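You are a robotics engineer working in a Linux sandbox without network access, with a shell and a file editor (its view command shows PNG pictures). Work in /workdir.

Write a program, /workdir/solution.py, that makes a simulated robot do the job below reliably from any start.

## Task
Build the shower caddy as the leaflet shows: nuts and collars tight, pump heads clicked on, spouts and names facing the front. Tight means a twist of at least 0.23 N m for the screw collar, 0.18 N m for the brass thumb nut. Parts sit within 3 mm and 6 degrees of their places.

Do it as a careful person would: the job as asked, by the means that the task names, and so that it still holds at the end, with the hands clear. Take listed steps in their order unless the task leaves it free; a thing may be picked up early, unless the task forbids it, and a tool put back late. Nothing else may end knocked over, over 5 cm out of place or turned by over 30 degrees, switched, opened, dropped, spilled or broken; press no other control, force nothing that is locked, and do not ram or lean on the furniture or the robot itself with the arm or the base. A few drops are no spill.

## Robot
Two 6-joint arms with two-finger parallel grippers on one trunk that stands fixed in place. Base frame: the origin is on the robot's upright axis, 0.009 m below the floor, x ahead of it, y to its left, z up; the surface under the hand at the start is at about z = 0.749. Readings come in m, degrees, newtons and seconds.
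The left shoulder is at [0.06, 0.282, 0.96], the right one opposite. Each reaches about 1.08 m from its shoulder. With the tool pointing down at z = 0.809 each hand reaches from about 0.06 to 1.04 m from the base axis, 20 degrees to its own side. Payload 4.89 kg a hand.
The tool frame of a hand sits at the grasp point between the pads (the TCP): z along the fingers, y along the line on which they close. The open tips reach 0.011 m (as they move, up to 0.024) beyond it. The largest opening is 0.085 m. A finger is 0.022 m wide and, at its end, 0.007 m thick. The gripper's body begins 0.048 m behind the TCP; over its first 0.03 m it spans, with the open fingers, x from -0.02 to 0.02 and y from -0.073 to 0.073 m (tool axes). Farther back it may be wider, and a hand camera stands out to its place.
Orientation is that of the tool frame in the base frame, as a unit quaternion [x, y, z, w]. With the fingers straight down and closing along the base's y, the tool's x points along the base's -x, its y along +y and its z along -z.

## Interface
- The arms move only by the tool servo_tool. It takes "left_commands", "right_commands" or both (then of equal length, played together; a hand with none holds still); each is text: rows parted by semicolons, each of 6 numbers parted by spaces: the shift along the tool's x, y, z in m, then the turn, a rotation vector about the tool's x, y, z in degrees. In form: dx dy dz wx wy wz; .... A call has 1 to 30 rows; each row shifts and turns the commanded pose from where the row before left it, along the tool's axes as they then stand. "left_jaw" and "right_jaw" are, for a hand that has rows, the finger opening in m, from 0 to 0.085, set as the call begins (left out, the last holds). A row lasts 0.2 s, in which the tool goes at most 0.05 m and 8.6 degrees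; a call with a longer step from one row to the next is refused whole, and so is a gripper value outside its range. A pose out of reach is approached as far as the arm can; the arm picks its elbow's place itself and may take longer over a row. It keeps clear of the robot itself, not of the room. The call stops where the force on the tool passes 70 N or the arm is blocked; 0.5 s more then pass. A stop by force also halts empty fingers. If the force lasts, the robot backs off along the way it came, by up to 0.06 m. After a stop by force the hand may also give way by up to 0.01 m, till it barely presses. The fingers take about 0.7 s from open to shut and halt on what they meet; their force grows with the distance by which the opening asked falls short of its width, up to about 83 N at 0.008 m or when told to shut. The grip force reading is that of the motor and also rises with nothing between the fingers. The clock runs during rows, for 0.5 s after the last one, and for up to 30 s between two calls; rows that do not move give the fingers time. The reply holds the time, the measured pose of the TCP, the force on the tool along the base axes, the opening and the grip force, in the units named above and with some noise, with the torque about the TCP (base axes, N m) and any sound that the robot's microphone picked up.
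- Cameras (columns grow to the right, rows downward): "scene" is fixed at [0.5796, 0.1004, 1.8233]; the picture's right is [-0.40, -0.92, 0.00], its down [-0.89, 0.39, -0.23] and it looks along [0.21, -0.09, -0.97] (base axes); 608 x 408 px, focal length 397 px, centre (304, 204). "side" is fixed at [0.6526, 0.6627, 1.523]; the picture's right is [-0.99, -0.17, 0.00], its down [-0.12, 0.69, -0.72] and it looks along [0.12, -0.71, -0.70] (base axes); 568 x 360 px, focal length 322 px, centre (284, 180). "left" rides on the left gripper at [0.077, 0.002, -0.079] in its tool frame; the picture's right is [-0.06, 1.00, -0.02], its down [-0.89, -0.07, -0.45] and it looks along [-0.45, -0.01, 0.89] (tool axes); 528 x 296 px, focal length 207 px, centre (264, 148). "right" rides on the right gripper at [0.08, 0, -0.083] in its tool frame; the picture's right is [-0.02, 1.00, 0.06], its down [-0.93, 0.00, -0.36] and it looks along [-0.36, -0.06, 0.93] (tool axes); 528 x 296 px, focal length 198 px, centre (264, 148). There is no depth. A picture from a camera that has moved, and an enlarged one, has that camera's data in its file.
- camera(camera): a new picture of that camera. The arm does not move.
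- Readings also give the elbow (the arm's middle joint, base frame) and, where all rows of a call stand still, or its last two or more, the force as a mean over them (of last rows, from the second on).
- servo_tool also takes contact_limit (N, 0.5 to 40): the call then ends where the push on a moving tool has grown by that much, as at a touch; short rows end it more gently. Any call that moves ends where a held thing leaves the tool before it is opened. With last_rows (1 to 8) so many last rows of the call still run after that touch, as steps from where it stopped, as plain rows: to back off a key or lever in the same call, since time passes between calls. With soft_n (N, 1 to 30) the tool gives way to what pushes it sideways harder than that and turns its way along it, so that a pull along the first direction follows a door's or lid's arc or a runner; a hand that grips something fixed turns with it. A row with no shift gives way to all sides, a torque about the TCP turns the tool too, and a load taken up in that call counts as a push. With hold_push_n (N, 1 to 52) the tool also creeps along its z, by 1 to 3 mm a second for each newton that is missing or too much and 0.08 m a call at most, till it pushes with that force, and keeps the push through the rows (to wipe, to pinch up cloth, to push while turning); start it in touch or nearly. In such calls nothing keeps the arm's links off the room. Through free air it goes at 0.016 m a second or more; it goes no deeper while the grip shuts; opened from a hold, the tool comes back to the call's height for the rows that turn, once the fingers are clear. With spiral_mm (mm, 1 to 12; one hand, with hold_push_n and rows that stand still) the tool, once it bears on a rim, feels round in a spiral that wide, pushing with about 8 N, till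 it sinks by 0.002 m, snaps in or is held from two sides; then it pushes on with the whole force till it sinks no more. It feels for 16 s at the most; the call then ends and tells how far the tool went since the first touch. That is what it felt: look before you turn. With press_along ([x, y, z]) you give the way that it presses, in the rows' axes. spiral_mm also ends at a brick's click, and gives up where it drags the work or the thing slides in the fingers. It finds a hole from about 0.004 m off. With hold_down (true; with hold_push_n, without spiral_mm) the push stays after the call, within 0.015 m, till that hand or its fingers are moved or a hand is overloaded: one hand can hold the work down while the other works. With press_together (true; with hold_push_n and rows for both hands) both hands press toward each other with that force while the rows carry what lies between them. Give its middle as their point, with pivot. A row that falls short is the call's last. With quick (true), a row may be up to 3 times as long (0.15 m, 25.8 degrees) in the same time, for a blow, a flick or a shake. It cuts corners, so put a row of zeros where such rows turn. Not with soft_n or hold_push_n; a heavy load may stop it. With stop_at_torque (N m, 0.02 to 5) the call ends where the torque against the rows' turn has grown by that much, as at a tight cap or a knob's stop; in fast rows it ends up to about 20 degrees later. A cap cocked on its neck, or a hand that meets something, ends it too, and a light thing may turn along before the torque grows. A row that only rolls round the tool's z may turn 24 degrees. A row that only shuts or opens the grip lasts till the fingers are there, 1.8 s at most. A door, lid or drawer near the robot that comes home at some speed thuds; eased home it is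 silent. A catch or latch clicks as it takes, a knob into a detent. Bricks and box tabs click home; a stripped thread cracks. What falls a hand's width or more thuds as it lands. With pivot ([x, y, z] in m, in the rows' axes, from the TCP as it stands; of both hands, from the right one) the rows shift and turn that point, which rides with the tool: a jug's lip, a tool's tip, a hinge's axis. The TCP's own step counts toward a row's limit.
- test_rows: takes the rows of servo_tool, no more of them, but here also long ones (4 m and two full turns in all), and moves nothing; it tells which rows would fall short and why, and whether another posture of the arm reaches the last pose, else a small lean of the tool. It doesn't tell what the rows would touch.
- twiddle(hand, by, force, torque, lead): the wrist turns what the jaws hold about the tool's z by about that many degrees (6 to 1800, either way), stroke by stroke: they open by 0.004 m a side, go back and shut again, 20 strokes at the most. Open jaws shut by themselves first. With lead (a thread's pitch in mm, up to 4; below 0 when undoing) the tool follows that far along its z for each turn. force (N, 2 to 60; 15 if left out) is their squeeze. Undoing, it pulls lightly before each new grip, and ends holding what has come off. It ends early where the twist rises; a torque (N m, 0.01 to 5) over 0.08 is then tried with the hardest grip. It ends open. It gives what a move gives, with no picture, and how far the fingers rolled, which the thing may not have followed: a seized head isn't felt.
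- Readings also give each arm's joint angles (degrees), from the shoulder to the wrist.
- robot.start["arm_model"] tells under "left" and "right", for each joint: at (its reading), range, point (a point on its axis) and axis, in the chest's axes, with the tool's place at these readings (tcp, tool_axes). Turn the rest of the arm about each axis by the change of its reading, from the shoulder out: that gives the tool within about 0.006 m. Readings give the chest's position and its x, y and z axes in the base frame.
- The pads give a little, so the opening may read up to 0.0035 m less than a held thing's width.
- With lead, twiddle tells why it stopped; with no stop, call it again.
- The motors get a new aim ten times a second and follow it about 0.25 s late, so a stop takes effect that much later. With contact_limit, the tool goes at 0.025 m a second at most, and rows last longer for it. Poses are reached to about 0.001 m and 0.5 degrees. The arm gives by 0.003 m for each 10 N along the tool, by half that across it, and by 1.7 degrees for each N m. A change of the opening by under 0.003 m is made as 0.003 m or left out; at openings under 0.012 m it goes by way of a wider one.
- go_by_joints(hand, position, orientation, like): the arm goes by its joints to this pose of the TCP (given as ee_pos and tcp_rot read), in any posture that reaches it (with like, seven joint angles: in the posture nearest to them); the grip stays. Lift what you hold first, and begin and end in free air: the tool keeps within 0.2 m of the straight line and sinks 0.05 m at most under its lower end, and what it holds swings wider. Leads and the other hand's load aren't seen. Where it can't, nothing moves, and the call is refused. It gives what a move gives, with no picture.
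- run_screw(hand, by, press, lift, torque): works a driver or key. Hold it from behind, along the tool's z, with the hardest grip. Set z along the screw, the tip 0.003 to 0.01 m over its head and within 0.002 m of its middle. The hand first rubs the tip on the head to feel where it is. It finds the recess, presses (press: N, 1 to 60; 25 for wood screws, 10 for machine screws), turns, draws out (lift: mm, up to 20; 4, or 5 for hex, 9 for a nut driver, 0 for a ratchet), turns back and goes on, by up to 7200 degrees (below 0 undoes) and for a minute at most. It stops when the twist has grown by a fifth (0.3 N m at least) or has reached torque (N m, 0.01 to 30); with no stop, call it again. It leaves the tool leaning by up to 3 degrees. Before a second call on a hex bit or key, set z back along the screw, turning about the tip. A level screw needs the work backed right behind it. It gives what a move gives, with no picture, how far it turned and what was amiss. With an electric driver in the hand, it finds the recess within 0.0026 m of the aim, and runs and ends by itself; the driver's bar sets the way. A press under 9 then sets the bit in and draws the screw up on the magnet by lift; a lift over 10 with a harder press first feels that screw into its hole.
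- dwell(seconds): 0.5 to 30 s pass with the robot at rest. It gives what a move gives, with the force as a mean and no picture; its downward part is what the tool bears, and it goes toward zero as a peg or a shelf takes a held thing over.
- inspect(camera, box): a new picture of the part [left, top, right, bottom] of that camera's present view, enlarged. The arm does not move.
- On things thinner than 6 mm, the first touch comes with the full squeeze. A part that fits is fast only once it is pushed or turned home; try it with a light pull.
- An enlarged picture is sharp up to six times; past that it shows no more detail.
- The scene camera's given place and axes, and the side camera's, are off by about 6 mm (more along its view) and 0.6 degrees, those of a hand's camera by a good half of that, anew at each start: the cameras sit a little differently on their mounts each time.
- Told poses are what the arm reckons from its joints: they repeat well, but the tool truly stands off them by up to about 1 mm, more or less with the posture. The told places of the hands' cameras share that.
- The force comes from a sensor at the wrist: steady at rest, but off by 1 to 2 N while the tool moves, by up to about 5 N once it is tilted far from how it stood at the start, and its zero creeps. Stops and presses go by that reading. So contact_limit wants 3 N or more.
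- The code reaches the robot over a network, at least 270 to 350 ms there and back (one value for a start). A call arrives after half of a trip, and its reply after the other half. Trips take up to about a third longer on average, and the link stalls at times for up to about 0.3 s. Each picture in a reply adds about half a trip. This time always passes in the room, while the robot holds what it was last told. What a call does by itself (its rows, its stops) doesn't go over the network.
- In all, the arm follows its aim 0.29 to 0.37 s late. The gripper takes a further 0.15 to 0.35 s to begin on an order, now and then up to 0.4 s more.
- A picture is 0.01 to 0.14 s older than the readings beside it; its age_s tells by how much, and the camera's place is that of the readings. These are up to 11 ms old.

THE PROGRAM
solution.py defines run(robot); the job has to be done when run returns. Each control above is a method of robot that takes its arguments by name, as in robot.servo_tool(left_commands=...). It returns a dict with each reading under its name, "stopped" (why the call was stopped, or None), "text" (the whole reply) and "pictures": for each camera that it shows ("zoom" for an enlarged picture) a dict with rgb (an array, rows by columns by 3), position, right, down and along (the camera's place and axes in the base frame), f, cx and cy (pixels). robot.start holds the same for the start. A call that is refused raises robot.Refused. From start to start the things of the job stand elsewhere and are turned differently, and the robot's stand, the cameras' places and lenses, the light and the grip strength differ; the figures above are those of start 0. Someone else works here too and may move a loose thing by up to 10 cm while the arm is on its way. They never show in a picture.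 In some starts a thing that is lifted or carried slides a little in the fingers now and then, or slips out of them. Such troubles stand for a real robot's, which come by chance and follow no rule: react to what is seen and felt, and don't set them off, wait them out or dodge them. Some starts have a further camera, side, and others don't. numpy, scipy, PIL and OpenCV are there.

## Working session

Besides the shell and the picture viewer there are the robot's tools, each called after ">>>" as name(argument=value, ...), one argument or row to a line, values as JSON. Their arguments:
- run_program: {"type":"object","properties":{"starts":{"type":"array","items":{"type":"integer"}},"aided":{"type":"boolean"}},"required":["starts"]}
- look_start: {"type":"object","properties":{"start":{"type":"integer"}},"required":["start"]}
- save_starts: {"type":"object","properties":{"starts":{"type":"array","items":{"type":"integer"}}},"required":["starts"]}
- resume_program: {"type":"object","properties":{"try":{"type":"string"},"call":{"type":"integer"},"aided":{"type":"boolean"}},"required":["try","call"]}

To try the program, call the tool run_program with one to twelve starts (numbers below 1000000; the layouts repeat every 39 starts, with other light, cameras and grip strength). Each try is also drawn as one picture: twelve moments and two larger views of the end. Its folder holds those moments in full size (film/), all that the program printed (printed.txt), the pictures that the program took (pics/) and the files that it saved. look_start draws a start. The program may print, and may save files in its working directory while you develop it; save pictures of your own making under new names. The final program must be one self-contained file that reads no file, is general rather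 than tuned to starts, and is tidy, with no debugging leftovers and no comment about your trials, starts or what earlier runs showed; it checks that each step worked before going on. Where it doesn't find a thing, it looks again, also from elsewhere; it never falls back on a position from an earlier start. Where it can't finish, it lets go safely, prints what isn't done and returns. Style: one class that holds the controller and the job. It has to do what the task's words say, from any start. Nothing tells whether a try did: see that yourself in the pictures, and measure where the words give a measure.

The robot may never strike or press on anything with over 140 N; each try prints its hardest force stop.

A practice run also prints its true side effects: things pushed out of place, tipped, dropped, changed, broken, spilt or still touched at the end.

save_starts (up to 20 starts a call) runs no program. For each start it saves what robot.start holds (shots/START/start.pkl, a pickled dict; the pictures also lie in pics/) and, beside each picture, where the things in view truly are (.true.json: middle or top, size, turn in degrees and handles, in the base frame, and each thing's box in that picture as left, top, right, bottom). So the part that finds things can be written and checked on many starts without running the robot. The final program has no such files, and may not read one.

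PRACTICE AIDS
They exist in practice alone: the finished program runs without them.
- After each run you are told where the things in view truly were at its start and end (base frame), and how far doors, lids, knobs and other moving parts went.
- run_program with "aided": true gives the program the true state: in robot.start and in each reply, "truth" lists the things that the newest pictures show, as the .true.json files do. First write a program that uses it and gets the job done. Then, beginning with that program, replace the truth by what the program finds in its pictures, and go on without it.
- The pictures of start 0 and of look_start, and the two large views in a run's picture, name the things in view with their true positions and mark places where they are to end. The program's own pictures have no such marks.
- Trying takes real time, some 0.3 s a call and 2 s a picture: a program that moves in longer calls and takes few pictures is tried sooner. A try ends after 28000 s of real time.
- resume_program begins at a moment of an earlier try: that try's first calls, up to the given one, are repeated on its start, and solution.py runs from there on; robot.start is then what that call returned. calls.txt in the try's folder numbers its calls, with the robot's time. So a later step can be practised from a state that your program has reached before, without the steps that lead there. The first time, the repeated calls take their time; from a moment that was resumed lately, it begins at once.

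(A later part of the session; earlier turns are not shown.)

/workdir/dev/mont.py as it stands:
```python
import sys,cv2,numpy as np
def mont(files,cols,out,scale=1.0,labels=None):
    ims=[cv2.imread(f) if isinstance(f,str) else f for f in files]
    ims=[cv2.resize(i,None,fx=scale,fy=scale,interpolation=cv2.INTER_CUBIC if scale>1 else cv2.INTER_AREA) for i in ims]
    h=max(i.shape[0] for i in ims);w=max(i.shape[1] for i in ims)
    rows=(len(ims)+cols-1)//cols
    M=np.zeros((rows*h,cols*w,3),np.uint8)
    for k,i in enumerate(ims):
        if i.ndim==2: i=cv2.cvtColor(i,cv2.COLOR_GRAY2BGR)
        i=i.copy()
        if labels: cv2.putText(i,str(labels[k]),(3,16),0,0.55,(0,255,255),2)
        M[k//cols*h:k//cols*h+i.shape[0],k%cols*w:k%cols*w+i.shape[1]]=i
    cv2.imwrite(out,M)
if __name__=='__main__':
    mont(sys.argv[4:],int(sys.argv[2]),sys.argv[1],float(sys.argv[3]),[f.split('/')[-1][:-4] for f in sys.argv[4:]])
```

```bash
cd /workdir && wc -l src/*.py dev/*.py && cat dev/mk.sh dev/lg.sh dev/ov.sh
```

```text
   204 src/a_geometry.py
    81 src/b_parts.py
   227 src/c_vision.py
   166 src/d_plan.py
   388 src/e_look.py
   412 src/f_move.py
   139 src/g_job.py
    13 dev/a.py
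    25 dev/e1.py
    39 dev/e2.py
    25 dev/e3.py
    21 dev/e3lib.py
    14 dev/e4.py
    37 dev/e5.py
    36 dev/e6.py
    27 dev/e7.py
    15 dev/e8.py
    23 dev/e9.py
    15 dev/ed.py
    11 dev/g1.py
    23 dev/g2.py
    29 dev/g3.py
    11 dev/g4.py
    78 dev/harness.py
    42 dev/ld.py
    65 dev/lib0.py
    15 dev/mont.py
    15 dev/ortho.py
    30 dev/s1.py
    30 dev/s2.py
    15 dev/s3.py
    48 dev/sim.py
    11 dev/sum.py
     7 dev/t1.py
    16 dev/t2.py
    25 dev/t3.py
    38 dev/t4.py
     8 dev/t5.py
    18 dev/t6.py
    21 dev/t7.py
     5 dev/t8.py
     8 dev/truth.py
    73 dev/vis.py
    15 dev/x1.py
  2564 total
#!/bin/bash
# dev build: solution.py = src + harness (+ optional extra line)
cd /workdir; cat src/*.py dev/harness.py > solution.py; echo "$1" >> solution.py; python3 -m py_compile solution.py
#!/bin/bash
# lg.sh 016_4 from to : log lines of these calls
awk -v a=$2 -v b=$3 '{n=substr($2,2)+0} n>=a && n<=b' /workdir/runs/${1/_/_start}/log.txt | sed 's/^ *[0-9.]* //; s/stopped in row/ST/; s/(\(left\|right\) hand): the \(force on the tool changed\|torque grew\).*//; s/   \. / /; s/  */ /g; s/\[ /[/g' | cut -c1-${4:-170}
#!/bin/bash
# ov.sh cols scale run:n,n,n run:n ...
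c=$1; s=$2; shift 2; fs=()
for a in "$@"; do r=${a%%:*}; IFS=, read -ra ns <<< "${a##*:}"; for n in "${ns[@]}"; do fs+=(/workdir/runs/${r/_/_start}/ov/$(printf %04d $n).jpg); done; done
rm -f /workdir/view/a.png; python3 /workdir/dev/mont.py /workdir/view/a.png $c $s "${fs[@]}"
```

```bash
cd /workdir && cat src/a_geometry.py src/b_parts.py
```

```text
"""Builds the shower caddy: tray, bottles, lock plate, nuts, pumps, collars, heads, name plates.

Every part has a small solid model. Parts are found by colour and outline and measured by fitting
the model's edges to the hand cameras' pictures. Grips and paths are planned over a height map.
Lengths are in mm and angles in degrees; a pose is a 4x4 matrix in the robot's base frame.
"""
import itertools
from types import SimpleNamespace as Record

import cv2
import numpy as np
from scipy import ndimage
from scipy.spatial.transform import Rotation

X, Y, Z = np.eye(3)
HANDS = {"left": 1, "right": -1}


# ---------------------------------------------------------------- poses

def frame(shift=(0, 0, 0), turn=(0, 0, 0)):
    """The pose, or stack of poses, with this origin and rotation vector."""
    shift, turn = np.broadcast_arrays(np.asarray(shift, float), np.asarray(turn, float))
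    pose = np.zeros(shift.shape[:-1] + (4, 4))
    axes = Rotation.from_rotvec(np.radians(turn).reshape(-1, 3)).as_matrix()
    pose[..., :3, :3] = axes.reshape(shift.shape[:-1] + (3, 3))
    pose[..., :3, 3] = shift
    pose[..., 3, 3] = 1
    return pose


def about(axis, angle):
    return frame(turn=np.multiply.outer(angle, axis))


def moved(pose, shift=(0, 0, 0), turn=(0, 0, 0), pivot=None):
    """The pose turned about the pivot (its own origin by default) and shifted, in base axes."""
    pivot = pose[..., :3, 3] if pivot is None else np.asarray(pivot)
    return frame(pivot + shift, turn) @ frame(-pivot) @ pose


def apply(pose, points):
    """Points given in the pose's frame, in the outer frame."""
    if np.ndim(points) == 1:
        return pose[..., :3, :3] @ points + pose[..., :3, 3]
    return points @ np.swapaxes(pose[..., :3, :3], -1, -2) + pose[..., None, :3, 3]


def turn_between(a, b):
    """The rotation vector, in base axes, that turns pose a like pose b."""
    return np.degrees(Rotation.from_matrix(b[..., :3, :3] @ np.swapaxes(a[..., :3, :3], -1, -2)).as_rotvec())


def heading(pose):
    return np.degrees(np.arctan2(pose[..., 1, 0] - pose[..., 0, 1], pose[..., 0, 0] + pose[..., 1, 1]))


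def lean(tool):
    return np.degrees(np.arccos(np.clip(-tool[..., 2, 2], -1, 1)))


def wrap(angle):
    return (angle + 180) % 360 - 180


def length(vectors):
    return np.linalg.norm(vectors, axis=-1)


def unit(vectors):
    return vectors / np.maximum(length(vectors), 1e-9)[..., None]


inverse = np.linalg.inv


# ---------------------------------------------------------------- solid models

def turned(profile, x=0, y=0, a=0, b=0, sign=1):
    """Slices of a body that stands out by each (height, radius) from a 2a by 2b rectangle."""
    return [(x, y, a, b, z0, z1, r0, r1, sign) for (z0, r0), (z1, r1) in zip(profile, profile[1:]) if z1 > z0]


def block(a, b, z0, z1, x=0, y=0, r=0, sign=1):
    return turned([(z0, r), (z1, r)], x, y, a - r, b - r, sign)


def hollow(a, b, z0, z1, x=0, y=0, r=0):
    """A pocket that is open at the top; from height 0 it goes right through."""
    return block(a, b, z0, z1, x, y, r, -1)


def bore(r, z0, z1, x=0):
    return hollow(r, r, z0, z1, x, 0, r)


def distance(shape, points):
    """The signed distance of points from a shape."""
    x, y, a, b, z0, z1, r0, r1, sign = shape.astype(np.float32).T
    px, py, pz = np.moveaxis(points.astype(np.float32)[..., None], -2, 0)
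    dx, dy = abs(px - x) - a, abs(py - y) - b
    flat = np.sqrt(np.maximum(dx, 0) ** 2 + np.maximum(dy, 0) ** 2) + np.minimum(np.maximum(dx, dy), 0)
    side = flat - r0 - (r1 - r0) * np.clip((pz - z0) / (z1 - z0), 0, 1)
    low, high = z0 - 99 * ((sign < 0) & (z0 <= 0)), z1 + 999 * (sign < 0)
    gap = np.maximum(side, np.maximum(low.astype(np.float32) - pz, pz - high.astype(np.float32)))
    return np.maximum(gap[..., sign > 0].min(-1), -gap[..., sign < 0].min(-1, initial=999))


def ring(x, y, a, b, z, r, corner=9):
    """The closed outline of a slice at one height."""
    angles = np.radians(np.add.outer([0, 90, 180, 270], np.linspace(0, 90, corner if r else 1))).ravel()
    signs = np.repeat([(1, 1), (-1, 1), (-1, -1), (1, -1)], len(angles) // 4, axis=0)
    points = np.c_[signs * (a, b) + (x, y) + r * np.c_[np.cos(angles), np.sin(angles)], np.full(len(angles), z)]
    return np.vstack([points, points[:1]])


def trace(line, step):
    """Evenly spaced points of a polyline, each followed by the line's direction there."""
    run = np.r_[0, np.cumsum(length(np.diff(line, axis=0)))]
    count = int(round(run[-1] / step))
    at = (np.arange(count) + 0.5) * run[-1] / max(count, 1)
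    piece = np.searchsorted(run, at) - 1
    along = unit(line[piece + 1] - line[piece])
    return np.c_[line[piece] + along * (at - run[piece])[:, None], along]


def hulls(shape):
    """The corner points of each convex piece of a shape."""
    return [np.vstack([ring(x, y, a, b, z0, r0, 5), ring(x, y, a, b, z1, r1, 5)])
            for x, y, a, b, z0, z1, r0, r1, sign in shape if sign > 0]


def skin(shape, step):
    """Points over the sides of a shape."""
    rings = [ring(x, y, a, b, z0 + t * (z1 - z0), r0 + t * (r1 - r0), 3)
             for x, y, a, b, z0, z1, r0, r1, sign in shape if sign > 0
             for t in np.linspace(0, 1, 1 + int(np.ceil((z1 - z0) / step / 1.5)))]
    points = np.vstack(rings + [trace(line, step)[:, :3] for line in rings])
    return points[np.unique(np.round(points / (step / 3)), axis=0, return_index=True)[1]]


def edges(shape, eye, step):
    """Points and directions along the creases of a shape and its contours as seen from the eye."""
    lines, below, above = [], {}, {}
    for x, y, a, b, z0, z1, r0, r1, sign in shape:
        below[x, y, a, b, z1, r1] = above[x, y, a, b, z0, r0] = np.degrees(np.arctan2(r1 - r0, z1 - z0))
        for cx, cy in sorted({(x + i * a, y + j * b) for i in (1, -1) for j in (1, -1)}):
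            toward = np.arctan2(eye[1] - cy, eye[0] - cx)
            graze = (r0 + (r1 - r0) * (eye[2] - z0) / (z1 - z0)) / max(np.hypot(eye[0] - cx, eye[1] - cy), 1e-6)
            if r0 == r1 == 0:
                lines.append(np.array([(cx, cy, z0), (cx, cy, z1)]))
            elif sign > 0 and abs(graze) < 1:
                for angle in (toward + np.arccos(graze), toward - np.arccos(graze)):
                    c, s = np.cos(angle), np.sin(angle)
                    if c * (cx - x) >= 0 and s * (cy - y) >= 0:
                        lines.append(np.array([(cx + r0 * c, cy + r0 * s, z0), (cx + r1 * c, cy + r1 * s, z1)]))
    found = [trace(line, step) for line in lines]
    for rim in {**below, **above}:
        points = trace(ring(*rim, corner=17), step)
        if abs(below.get(rim, 90) - above.get(rim, -90)) < 35:
            rays = eye - points[:, :3]
            outward = (rays * np.cross(points[:, 3:], Z)).sum(1)
            lower, upper = (outward * np.cos(slant) - rays[:, 2] * np.sin(slant)
                            for slant in np.radians([below.get(rim, 90), above.get(rim, -90)]))
            points = points[lower * upper < 0]
        found.append(points)
    found = np.vstack(found)
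    return found[abs(distance(shape, found[:, :3])) < 0.1]


def hidden(shape, points, eye):
    """Which of the points the shape hides from the eye."""
    rays = unit(eye - points)
    x, y, a, b, z0, z1, r0, r1, _ = shape.T
    r = np.maximum(r0, r1)
    box = np.array([np.min([x - a - r, y - b - r, z0], axis=1), np.max([x + a + r, y + b + r, z1], axis=1)])
    crossing = (box[:, None] - points) / np.where(abs(rays) < 1e-9, 1e-9, rays)
    gone = np.maximum(crossing.min(0).max(1), 0.6)
    end = np.minimum(crossing.max(0).min(1), length(eye - points) - 30)
    blocked = np.zeros(len(points), bool)
    for _ in range(40):
        live = np.flatnonzero(~blocked & (gone < end))
        if not len(live):
            break
        gap = distance(shape, points[live] + gone[live, None] * rays[live])
        blocked[live] = gap < -0.12
        gone[live] += np.maximum(gap, 0) + 0.4 + 0.02 * gone[live]
    return blocked


def tip(opening):
    """How far the fingertips reach beyond the TCP at this opening."""
    return np.sqrt(57 ** 2 - (opening / 2 - 5.5) ** 2) - 32.4


def finger_shape(opening):
    end, inner = tip(opening), opening / 2
    steps = [(11, 0, 7.5, 0, 37.5), (9, 7.5, 13, 6.5, 38), (14, 0, 20, 38, 43), (19, 0, 33, 43, 48 + end)]
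    return np.array([piece for side in (1, -1) for a, y0, y1, near, far in steps
                     for piece in block(a, (y1 - y0) / 2, end - far, end - near, y=side * (inner + (y0 + y1) / 2))])


HAND_SHAPE = np.array(block(20, 71, -100, -48) + block(38, 38, -300, -72, r=38)
                      + block(14, 20, -120, -83, x=-43) + block(14, 14, -112, -81, x=82) + block(18, 7, -125, -100, x=55))


# ---------------------------------------------------------------- the kit, at its nominal size

COLUMNS = (-70, 0, 70)
POSTS = (-126, 126)
ROW, TRAY_ROW, NAME_ROW = 28, -25.1, -58.1

SHAPES = {
    "base": block(142, 66, 0, 6)
    + block(103.35, 21.3, 6, 12, y=TRAY_ROW) + hollow(101.2, 19.15, 6, 12, y=TRAY_ROW)
    + sum((block(27.35, 27.35, 6, 18, x, ROW) + hollow(24.95, 24.95, 6, 18, x, ROW)
           + block(29.2, 5.2, 6, 14, x, NAME_ROW) + hollow(26.9, 2.95, 6, 14, x, NAME_ROW) for x in COLUMNS), [])
    + sum((turned([(6, 7), (106, 7), (106, 3), (130, 3)], x, ROW) for x in POSTS), []),
    "tray": block(100, 18, 0, 18, r=6) + hollow(98, 16, 2, 18, r=4),
    "bottle": turned([(0, 6.6), (2, 8.6), (89.6, 8.6), (93.9, 7.5), (97.1, 4.4), (98.2, 0.1)], a=15.5, b=15.5)
    + turned([(98.2, 12), (121.6, 12), (122.6, 11)]) + bore(8.5, 60, 122.6),
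    "plate": block(138, 21, 0, 6) + sum((bore(13.35, 0, 6, x) for x in COLUMNS), [])
    + sum((bore(3.42, 0, 6, x) for x in POSTS), []),
    "nut": turned([(0, 7), (5, 7), (5, 11.7), (6, 12.7), (14, 12.7), (15, 11.7)]) + bore(3.2, 0, 15),
    "pump": turned([(0, 2.5), (65, 2.5), (77, 7.5), (101.5, 7.5), (101.5, 10), (103.5, 10), (103.5, 11.6),
                    (105.5, 11.6), (105.5, 6.5), (121, 6.5), (123, 5), (123, 3.5), (139, 3.5), (140, 2.5)]),
    "collar": turned([(0, 15), (1, 16), (14.6, 16), (15.6, 15)]) + bore(7.2, 0, 15.6),
    "head": turned([(0, 10.5), (9, 10.5), (17, 11.6), (19.5, 10.9)]) + block(3.7, 17.5, 13, 17.6, y=-25.7),
    "name": block(26, 2, 0, 28),
    "rack": block(90, 18, 101, 111) + block(5, 18, 8, 101, x=85) + block(5, 18, 8, 101, x=-85)
    + block(90, 28, 0, 8),
}


def grip(point, closing, width, room, cost=0, lifts=True):
    """A pinch at a point, along each closing direction, that may reach `room` below the point."""
    return Record(point=np.array(point, float), closing=np.atleast_1d(closing), width=width, room=room,
                  cost=cost, lifts=lifts)


def kind(colour, sides, grips=(), squeeze=9, entry=0, play=0.55, push=4, stands=(0,), lies=()):
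    """sides: in how many turns it looks the same; entry: how far above its seat it meets its guide; play: its
    clearance there; stands: heights at which it may stand at first; lies: turns into which it may fall."""
    return Record(colour=colour, sides=sides, grips=grips, squeeze=squeeze, entry=entry, play=play, push=push,
                  stands=stands, lies=lies)


ROUND = 36
ANY = range(0, 180, 10)
KINDS = {
    "base": kind("light", 1, [grip((0, -1.45, 9.5), 90, 9, 2.7, 12)]
                 + [grip((x, ROW, 13), 0, 20.1, 5.5, lifts=False) for x in (-35, 35)], squeeze=20),
    "plate": kind("light", 2, [grip((x, 0, 3.5), 90, 42, 2.8, abs(x) / 6) for x in (0, -35, 35, -70, 70)],
                  entry=24, stands=(12, 0)),
    "tray": kind("light", 2, [grip((x, 0, 16), 90, 36, 3.2, abs(x) / 6) for x in (0, -40, 40)],
                 squeeze=4.5, entry=6, play=0.8, lies=(90 * X, 180 * X)),
    "rack": kind("wood", 2),
    "bottle": kind(None, 4, [grip((0, 0, 113), ANY, 24, 9), grip((0, 0, 118), ANY, 24, 9, 10)],
                   squeeze=7.5, entry=12, play=0.8, lies=(90 * X,)),
    "pump": kind("light", ROUND, [grip((0, 0, 114), ANY, 13, 7), grip((0, 0, 132), ANY, 7, 7, 25)],
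                 entry=104, play=1.5, push=10, stands=(10,), lies=(85 * X,)),
    "name": kind(None, 1, [grip((0, 0, 22), 0, 52, 6), grip((0, 0, 25), 0, 52, 4, 5), grip((0, 0, 22), 90, 4, 7, 25)],
                 squeeze=5, entry=8, play=0.8, stands=(6, 0), lies=(90 * X,)),
    "head": kind("dark", 1, [grip((0, 0, 12), range(-30, 31, 10), 24, 8)], entry=4, lies=(180 * Y,)),
    "collar": kind("dark", ROUND, [grip((0, 0, 8), ANY, 31.6, 6.5)], entry=38, lies=(90 * X,)),
    "nut": kind("brass", ROUND, [grip((0, 0, 10), ANY, 24.8, 8.3)], entry=12, lies=(180 * X, 90 * X)),
}
HEAD_TOP = kind("dark", ROUND, [grip((0, 0, 19.5), ANY, 0, 0.01)])


def leaflet(colours):
    """The steps in their order. place: where in the base's frame the part is let go; host: what guides it there;
    sink: how far it is then screwed or pressed down."""
    def step(name, place, host, colour=None, sink=0, pitch=0, torque=0):
        return Record(name=name, colour=colour, place=np.array(place, float), host=host, sink=sink, pitch=pitch,
                      torque=torque, done=False)

    return [step("tray", (0, TRAY_ROW, 6), "base"),
            *(step("bottle", (x, ROW, 6), "base", colour) for x, colour in zip(COLUMNS, colours)),
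            step("plate", (0, ROW, 106), "base"),
            *(step("nut", (x, ROW, 118), "plate", sink=6, pitch=1, torque=0.18) for x in POSTS),
            *(step("pump", (x, ROW, 25.5), "bottle") for x in COLUMNS),
            *(step("collar", (x, ROW, 127.6), "pump", sink=6, pitch=3, torque=0.23) for x in COLUMNS),
            *(step("head", (x, ROW, 162), "pump", sink=6.5) for x in COLUMNS),
            *(step("name", (x, NAME_ROW, 6), "base", colour) for x, colour in zip(COLUMNS, colours))]
```

```bash
cd /workdir && cat src/c_vision.py src/d_plan.py
```

```text
# ---------------------------------------------------------------- pictures

def camera_pose(picture):
    axes = np.array([picture["right"], picture["down"], picture["along"]]).T
    return frame(1000 * np.asarray(picture["position"]), np.degrees(Rotation.from_matrix(axes).as_rotvec()))


def new_view(camera, picture):
    """A picture with its camera data, its log colours and the direction of its edges at every pixel."""
    light = cv2.GaussianBlur((picture["rgb"].astype(np.float32) / 255) ** 2.2, (0, 0), 0.7)
    gx, gy = (cv2.Sobel(perceived(light), -1, i, 1 - i, scale=1 / 8) for i in (1, 0))
    xx, xy, yy = (cv2.GaussianBlur(g.sum(2), (0, 0), 0.8) for g in (gx * gx, gx * gy, gy * gy))
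    noise = float(np.percentile((xx + yy)[::3, ::3], 30)) + 0.05
    r, g, b = np.moveaxis(np.log(255 * light ** (1 / 2.2) + 4), -1, 0)
    told = camera_pose(picture)
    return Record(camera=camera, light=light, tone=np.dstack([r - b, g - (r + b) / 2, (r + g + b) / 3]),
                  grain=np.dstack([xx - yy, 2 * xy]) / (xx + yy + 4 * noise)[..., None], noise=noise ** 0.5,
                  told=told, pose=told, f=picture["f"], centre=np.array([picture["cx"], picture["cy"]]) - 0.5,
                  size=np.array(light.shape[1::-1]), tool=None, blockers=[], masks={})


def perceived(light):
    return 255 * (np.maximum(light, 0) + 0.001) ** 0.25


def shade(view, colour):
    """The pixels of a colour. Tones are redness, greenness and brightness relative to the table."""
    if colour not in view.masks:
        red, green, bright = np.moveaxis(view.tone, -1, 0)
        warm = red - 0.36
        redder, greener = red - view.wood[0], green - view.wood[1]
        grey = (abs(warm) < 0.21) & (abs(green) < 0.09)
        view.masks = {name: mask.astype(np.uint8) for name, mask in {
            "table": (abs(red - 0.02) < 0.13) & (abs(green) < 0.06) & (abs(bright + 0.1) < 0.6),
            "light": grey & (bright > -0.15),
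            "dark": (grey & (bright < -0.15)) | ((warm < 0) & (abs(green) < 0.09) & (bright < -0.7)),
            "green": (green > 0.12) & (green > 0.55 * warm),
            "pink": (green < -0.09) & (green < -0.33 * warm) & (warm > 0),
            "orange": (warm > 0.35) & (green > -0.33 * warm) & (greener < 0.32 * redder - 0.06),
            "brass": (warm > 0.2) & (greener > 0.13 * redder + 0.035) & (green < 0.7 * warm),
            "wood": (abs(redder) < 0.22) & (abs(greener - 0.2 * redder) < 0.045),
        }.items()}
    return view.masks[colour]


def project(view, points, pose=None):
    pose = view.pose if pose is None else pose
    local = (points - pose[:3, 3]) @ pose[:3, :3]
    return view.centre + view.f * local[..., :2] / np.maximum(local[..., 2:], 5)


def sight(view, pixel, through, normal=Z):
    """Where a pixel's ray meets the plane through a point."""
    ray = view.pose[:3, :3] @ np.r_[(pixel - view.centre) / view.f, 1]
    return view.pose[:3, 3] + ray * ((through - view.pose[:3, 3]) @ normal) / (ray @ normal)


def pixel_size(view, point):
    return max((point - view.pose[:3, 3]) @ view.pose[:3, 2], 60) / view.f


def within(view, pixels, margin=2):
    return np.all((pixels >= margin) & (pixels <= view.size - 1 - margin), axis=-1)


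def sample(image, pixels, mode=cv2.INTER_LINEAR):
    grid = np.asarray(pixels, np.float32).reshape(len(pixels), -1, 2)
    values = cv2.remap(image, grid, None, mode, borderMode=cv2.BORDER_REPLICATE)
    return values.reshape(pixels.shape[:-1] + image.shape[2:])


def fill(canvas, outlines, value):
    """Paints the convex hull of each set of pixels."""
    for pixels in outlines:
        corners = np.round(16 * np.clip(pixels, -9000, 9000)).astype(np.int32)
        cv2.fillConvexPoly(canvas, cv2.convexHull(corners), value, shift=4)
    return canvas


def seen_edges(view, shape, pose, others=(), spacing=4):
    """The edges of a shape, in its own frame, that neither it nor the other (shape, pose) pairs hide."""
    eye = view.pose[:3, 3]
    middle = apply(pose, Z * shape[:, 5].max() / 2)
    found = edges(shape, apply(inverse(pose), eye), max(spacing * pixel_size(view, middle), 0.4))
    found = found[within(view, project(view, apply(pose, found[:, :3])))]
    for body, place in [(shape, pose), *others]:
        back = inverse(place)
        found = found[~hidden(body, apply(back @ pose, found[:, :3]), apply(back, eye))]
    return found


def edge_pixels(view, found, pose, camera=None):
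    """Where edge points fall in a view, and their normals there."""
    pixels = project(view, apply(pose, found[:, :3]), camera)
    along = unit(project(view, apply(pose, found[:, :3] + 0.1 * found[:, 3:]), camera) - pixels)
    return pixels, along[:, ::-1] * (-1, 1)


def doubled(normals):
    return np.c_[normals[:, 0] ** 2 - normals[:, 1] ** 2, 2 * normals[:, 0] * normals[:, 1]]


def support(view, found, pose):
    """From 0 to 1: how well the picture shows these edges."""
    if len(found) < 12:
        return 0.0
    pixels, normals = edge_pixels(view, found, pose)
    return float(np.mean((sample(view.grain, pixels) * doubled(normals)).sum(1)))


def nearest_edges(view, pixels, normals, spread):
    """How far along its normal the picture's edge lies from each pixel, and how clear that edge is."""
    offsets = np.arange(-2.5 * spread - 1, 2.5 * spread + 1.01, 0.25)
    lines = pixels[:, None] + offsets[:, None] * normals[:, None]
    beside = (normals[:, ::-1] * (-1.5, 1.5))[:, None]
    profile = sum(sample(view.light, lines + k * beside, cv2.INTER_CUBIC) for k in (-1, 0, 1)) / 3
    slope, contrast = (length(ndimage.gaussian_filter1d(p, 2, axis=1, order=1))
                       for p in (profile, 4 * perceived(profile) / view.noise))
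    peaks = (slope == ndimage.maximum_filter1d(slope, 15, axis=1)) & (contrast > 1.5)
    score = (peaks * contrast ** 0.7 * np.exp(-0.5 * (offsets / spread) ** 2))[:, 1:-1]
    best, rows = score.argmax(1) + 1, np.arange(len(pixels))
    before, peak, after = (slope[rows, best + k] for k in (-1, 0, 1))
    between = np.clip(0.5 * (before - after) / np.minimum(before - 2 * peak + after, -1e-12), -1, 1)
    return offsets[best] + 0.25 * between, score.any(1) * np.minimum(contrast[rows, best] / 6, 1)


def adjust(sightings, place, sigmas, spreads):
    """Fits parameters with these prior sigmas to the (view, edges) sightings.

    place(x) gives, for each sighting, the pose of its edges and the pose of its camera.
    """
    sigmas = np.asarray(sigmas, float)
    x = np.zeros(len(sigmas))

    def pixels_at(values):
        return np.vstack([project(view, apply(pose, found[:, :3]), camera)
                          for (view, found), (pose, camera) in zip(sightings, place(values * sigmas))])

    start = pixels_at(x)
    motion = np.stack([100 * (pixels_at(step) - start) for step in 0.01 * np.eye(len(x))], axis=-1)
    for spread in spreads:
        misses, normals, weights = [], [], []
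        for (view, found), (pose, camera) in zip(sightings, place(x * sigmas)):
            pixels, across = edge_pixels(view, found, pose, camera)
            miss, clear = nearest_edges(view, pixels, across, spread)
            misses.append(miss)
            normals.append(across)
            weights.append(clear * min(1, 40 / len(clear)))
        misses, weights = np.concatenate(misses), np.concatenate(weights)
        slopes = (motion * np.vstack(normals)[..., None]).sum(1)
        step = np.zeros(len(x))
        for _ in range(6):
            trust = weights / (1 + ((misses - slopes @ step) / (0.5 * spread)) ** 2) / spread ** 2
            step = np.linalg.solve((slopes.T * trust) @ slopes + np.eye(len(x)), slopes.T @ (trust * misses) - x)
        x += step
    return x * sigmas


def silhouette(view, thing, pose):
    return [project(view, apply(pose, hull)) for hull in thing.hulls]


def sweep(view, thing, poses, reach, normal=Z, others=()):
    """Slides the thing, in each of the poses, over the picture. Returns the best score and pose."""
    size = pixel_size(view, apply(poses[0], thing.middle))
    cell = max(1.0, np.clip(reach / 8, thing.radius / 120, thing.radius / 20) / size)
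    colour = shade(view, thing.colour).astype(np.float32) - shade(view, "table")
    evidence = cv2.resize(np.dstack([view.grain * max(1, 0.6 * cell), colour]).astype(np.float32), None,
                          fx=1 / cell, fy=1 / cell, interpolation=cv2.INTER_AREA)
    span = int(reach / size / cell) + 1
    evidence = np.pad(cv2.GaussianBlur(evidence, (0, 0), 0.7), ((span, span + 2), (span, span + 2), (0, 0)))
    best = (-1.0, poses[0])
    for pose in poses:
        found = seen_edges(view, thing.shape, pose, others, 2 * cell)
        if len(found) < 12:
            continue
        pixels, normals = edge_pixels(view, found, pose)
        cells = ((pixels + 0.5) / cell).astype(int)
        low, high = cells.min(0), cells.max(0) + 1
        lines = np.zeros((*(high - low)[::-1], 2), np.float32)
        np.add.at(lines, tuple((cells - low).T[::-1]), doubled(normals) / len(cells))
        area = fill(np.zeros(lines.shape[:2], np.float32),
                    [(outline + 0.5) / cell - 0.5 - low for outline in silhouette(view, thing, pose)], 1)
        template = np.dstack([lines, 0.5 * area / max(area.sum(), 1)]).astype(np.float32)
        window = evidence[low[1]:high[1] + 2 * span, low[0]:high[0] + 2 * span]
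        _, score, _, where = cv2.minMaxLoc(cv2.matchTemplate(window, template, cv2.TM_CCORR))
        if score > best[0]:
            anchor = apply(pose, found[:, :3].mean(0))
            there = sight(view, project(view, anchor) + (np.array(where) - span) * cell, anchor, normal)
            best = (score, moved(pose, there - anchor))
    return best


def refine(views, thing, pose, sigmas, axes=np.eye(3), pivot=None, others=()):
    """Fits the thing's edges to the views, free by sigmas along and about the axes. Returns support and pose."""
    pivot = apply(pose, thing.middle) if pivot is None else pivot
    for spreads in ((4, 3, 2, 2), (1.5, 1, 1, 0.7)):
        sightings = [(view, seen_edges(view, thing.shape, pose, [*view.blockers, *others])) for view in views]
        sightings = [(view, found) for view, found in sightings if len(found) >= 12]
        if not sightings:
            return 0.0, pose

        def place(x, start=pose, count=len(sightings)):
            grown = frame(thing.middle) @ np.diag([1 + x[6]] * 3 + [1]) @ frame(-thing.middle)
            return [(moved(start, axes @ x[:3], axes @ x[3:6], pivot) @ grown, None)] * count

        pose = place(np.r_[adjust(sightings, place, (*sigmas, 0.01 if len(views) > 1 else 0.003), spreads)[:6], 0])[0][0]
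    return np.average([support(view, found, pose) for view, found in sightings],
                      weights=[len(found) for _, found in sightings]), pose


def coverage(view, thing, pose, colour):
    """The share of the thing's outline in the picture that has this colour."""
    area = fill(np.zeros(view.size[::-1], np.uint8), silhouette(view, thing, pose), 1)
    for shape, place in view.blockers:
        fill(area, [project(view, apply(place, hull)) for hull in hulls(shape)], 0)
    return (area & shade(view, colour)).sum() / max(area.sum(), 1)


def pad_edges(opening):
    """The clearest edges of the two finger pads, in the tool's frame."""
    lines = [((11, 1.6, -35), (11, 1.6, -5)), ((11, 6.65, -35), (11, 6.65, -5)), ((11, 2, -37.5), (11, 6.5, -37.5)),
             ((-11, 0, -30), (-11, 0, -5)), ((-7, 0, 0), (7, 0, 0))]
    return np.vstack([trace((np.array(line) + (0, opening / 2, tip(opening))) * (1, side, 1), 1)
                      for line in lines for side in (1, -1)])


# ---------------------------------------------------------------- reach and room

CELL, MAP_CORNER, MAP_SIZE = 1.5, np.array([400, -900]), (640, 1200)
FULL_SPAN, FULL_SPIN, FULL_LEAN = 806, 168, 52
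STILL, DOWN = np.eye(4), about(Y, 180)
HAND_SKIN = skin(HAND_SHAPE, 16)


def cells(points):
    index = np.clip((points[..., :2] - MAP_CORNER) / CELL + 0.5, 0, np.array(MAP_SIZE) - 1).astype(int)
    return index[..., 0], index[..., 1]


def ground_plan(corners):
    return ((corners[:, :2] - MAP_CORNER) / CELL)[:, ::-1]


def widened(chart, margin):
    size = 2 * round(margin / CELL) + 1
    return cv2.dilate(chart, cv2.getStructuringElement(cv2.MORPH_ELLIPSE, (size, size)))


def narrowed(mask, margin):
    return 1 - widened(1 - mask, margin)


def relief(floor, things):
    """The height map of these things on the floor."""
    chart = floor.copy()
    for corners in sorted((apply(thing.pose, hull) for thing in things for hull in thing.hulls),
                          key=lambda corners: corners[:, 2].max()):
        fill(chart, [ground_plan(corners)], float(corners[:, 2].max()))
    return np.maximum(chart, floor)


def underside(shape):
    """Points over the bottom and the sides of a shape."""
    x, y, a, b, z, _, r, _, _ = shape[0]
    grid = np.mgrid[-a:a + 0.1:16, -b:b + 0.1:16, :1].reshape(3, -1).T
    return np.vstack([grid + (x, y, z), skin(shape, 16)])


def headroom(chart, points):
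    """How far the lowest of each set of points lies above a height map."""
    return (points[..., 2] - chart[cells(points)]).min(-1, initial=999)


def posture(hand, tools):
    """For tool poses: the arm's span, the last joint's angle, the way out from the shoulder, the arm's underside."""
    side = HANDS[hand]
    shoulder = np.array([60, 420 * side, 960])
    wrist = tools[..., :3, 3] - 242 * tools[..., :3, 2] - shoulder
    swing = np.arctan2(wrist[..., 1], wrist[..., 0]) + side * np.arcsin(134 / np.maximum(length(wrist[..., :2]), 134))
    outward = np.stack([np.cos(swing), np.sin(swing), 0 * swing], -1)
    across = np.cross(Z, outward)
    link = unit(np.cross(tools[..., :3, 2], across))
    forearm = wrist - 100 * link + 134 * side * across
    spin = np.degrees(np.arctan2((link * tools[..., :3, 1]).sum(-1), -(link * tools[..., :3, 0]).sum(-1)))
    underside = [share * forearm - side * aside * across - 52 * Z
                 for share in (1.04, 1, 0.95, 0.89, 0.83, 0.77) for aside in range(-50, 180 if share > 0.9 else 50, 45)]
    return Record(span=length(forearm), spin=spin, outward=outward, underside=shoulder + np.stack(underside, -2))


def grasps(thing, scale):
    """All tool poses, in the thing's frame, that pinch it. Those of one family differ only by its symmetry."""
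    found, outside = [], skin(thing.shape, 16)
    for hold in thing.kind.grips:
        closing, tilt = (grid.ravel() for grid in np.meshgrid(np.r_[hold.closing, hold.closing + 180], range(-50, 51, 5)))
        sin, cos = abs(np.sin(np.radians(tilt))), np.cos(np.radians(tilt))
        aside = np.maximum(11 - hold.room * scale / (2 * sin + 1e-9), 0)
        depth = (hold.room * scale - (11 - aside) * sin) / cos
        on_pad = np.c_[-np.sign(tilt) * aside, 0 * tilt, tip(hold.width * scale) - depth]
        poses = frame(hold.point * scale) @ about(Z, closing - 90) @ about(Y, 180 + tilt) @ frame(-on_pad)
        found += [Record(pose=pose, hold=hold, point=hold.point * scale, width=hold.width * scale, closing=turn,
                         tilt=slant, cost=hold.cost + 0.5 * abs(slant),
                         family=(*np.round(back[:3, 3], 1), slant, turn % (360 // thing.kind.sides)))
                  for pose, back, turn, slant in zip(poses, inverse(poses), closing, tilt)
                  if distance(HAND_SHAPE, apply(back, outside)).min() > 6]
    return found


def strain(hand, tools, opening, charts, lift):
    """A cost for each tool pose, for reach and for tight quarters; infinite where the hand cannot get there."""
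    low, high = posture(hand, tools), posture(hand, moved(tools, lift * Z))
    span = np.maximum(low.span, high.span)
    cost = np.maximum(span - 770, 0) / 3 + (low.spin / 60) ** 2
    cost[(span > FULL_SPAN) | (span < 300) | (abs(low.spin) > FULL_SPIN) | (lean(tools) > FULL_LEAN)] = np.inf
    live = np.isfinite(cost)
    fingers = apply(tools[live], skin(finger_shape(opening), 6))
    body = np.concatenate([apply(tools[live], HAND_SKIN), low.underside[live]], axis=1)
    for points, margin, room, price in ((fingers, 2, 0.3, np.inf), (fingers, 5, 0.3, 12), (fingers, 10, 0.3, 4),
                                        (body, 10, 6, np.inf), (body, 20, 16, 10)):
        cost[live] += np.where(headroom(charts[margin], points) < room, price, 0)
    return cost


def pair(picks, places):
    """The cheapest plan to take a thing by one of the picks and set it down by one of the places."""
    plans = [Record(cost=cost + places[key][0] + grasp.cost, hand=key[0], pick=grasp, place=places[key][1])
             for key, (cost, grasp) in picks.items() if key in places]
    return min(plans, key=lambda plan: plan.cost, default=None)


def glide(hand, start, goal, shares):
    """Poses on the way between two poses; the hand turns the way round that its last joint allows."""
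    ends = np.array([start, goal])
    headings = heading(ends @ DOWN)
    leans = turn_between(about(Z, headings) @ DOWN, ends)
    arms = posture(hand, ends)
    wanted = np.diff(np.degrees(np.arctan2(arms.outward[:, 1], arms.outward[:, 0])) - arms.spin)[0]
    twist = wanted + wrap(headings[1] - headings[0] - wanted)
    blend = np.c_[1 - shares, shares]
    return frame(blend @ ends[:, :3, 3], blend @ leans) @ about(Z, headings[0] + shares * twist) @ DOWN


def straight(start, goal, step=40.0, turn=7.5):
    """The poses, one for each row, that lead from the start to the goal."""
    shift, rotation = goal[:3, 3] - start[:3, 3], turn_between(start, goal)
    count = int(max(length(shift) / step, length(rotation) / turn)) + 1
    shares = np.arange(1, count + 1)[:, None] / count
    return list(moved(start, shares * shift, shares * rotation))


def eased(start, goal):
    """As straight, but with a short first and last row."""
    shift, rotation = goal[:3, 3] - start[:3, 3], turn_between(start, goal)
    if length(shift) < 12:
        return straight(start, goal)
    share = min(8 / length(shift), 0.3)
    first, last = (moved(start, part * shift, part * rotation) for part in (share, 1 - share))
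    return straight(start, first) + straight(first, last) + straight(last, goal)


def steps_along(poses):
    return list(inverse(np.array(poses[:-1])) @ np.array(poses[1:]))


def station(hand, point, turn, tilt):
    """A tool pose given for the left hand, mirrored for the right one."""
    return frame(np.multiply(point, (1, HANDS[hand], 1)), HANDS[hand] * turn * Z) @ about(Y, -tilt) @ DOWN


def reachable(hand, tools):
    """Tool poses drawn back toward the shoulder as far as they are out of reach."""
    arms = posture(hand, tools)
    return moved(tools, -np.maximum(arms.span - FULL_SPAN - 5, 0)[..., None] * arms.outward)


def route(hand, start, goal, room):
    """Poses that rise, cross and stop over the goal. room(tools) tells how far each pose could sink."""
    count = len(straight(start, goal)) + 1
    while length(turn_between(*np.swapaxes([glide(hand, start, goal, np.array([i, i + 1]) / count)
                                            for i in (0, count // 2, count - 1)], 0, 1))).max() > 7.5:
        count += 2
    dense = glide(hand, start, goal, np.linspace(0, 1, 6 * count + 1))
    for _ in range(3):
        least = dense[:, 2, 3] - room(dense)
        least[[0, -1]] = np.maximum(least[[0, -1]], (start[2, 3], goal[2, 3]))
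        least = ndimage.maximum_filter1d(least, 13)
        dense[:, 2, 3] = np.minimum(np.maximum.accumulate(least), np.maximum.accumulate(least[::-1])[::-1])
        if posture(hand, dense).span.max() < FULL_SPAN + 7:
            break
        dense = reachable(hand, dense)
    return dense[::6]
```

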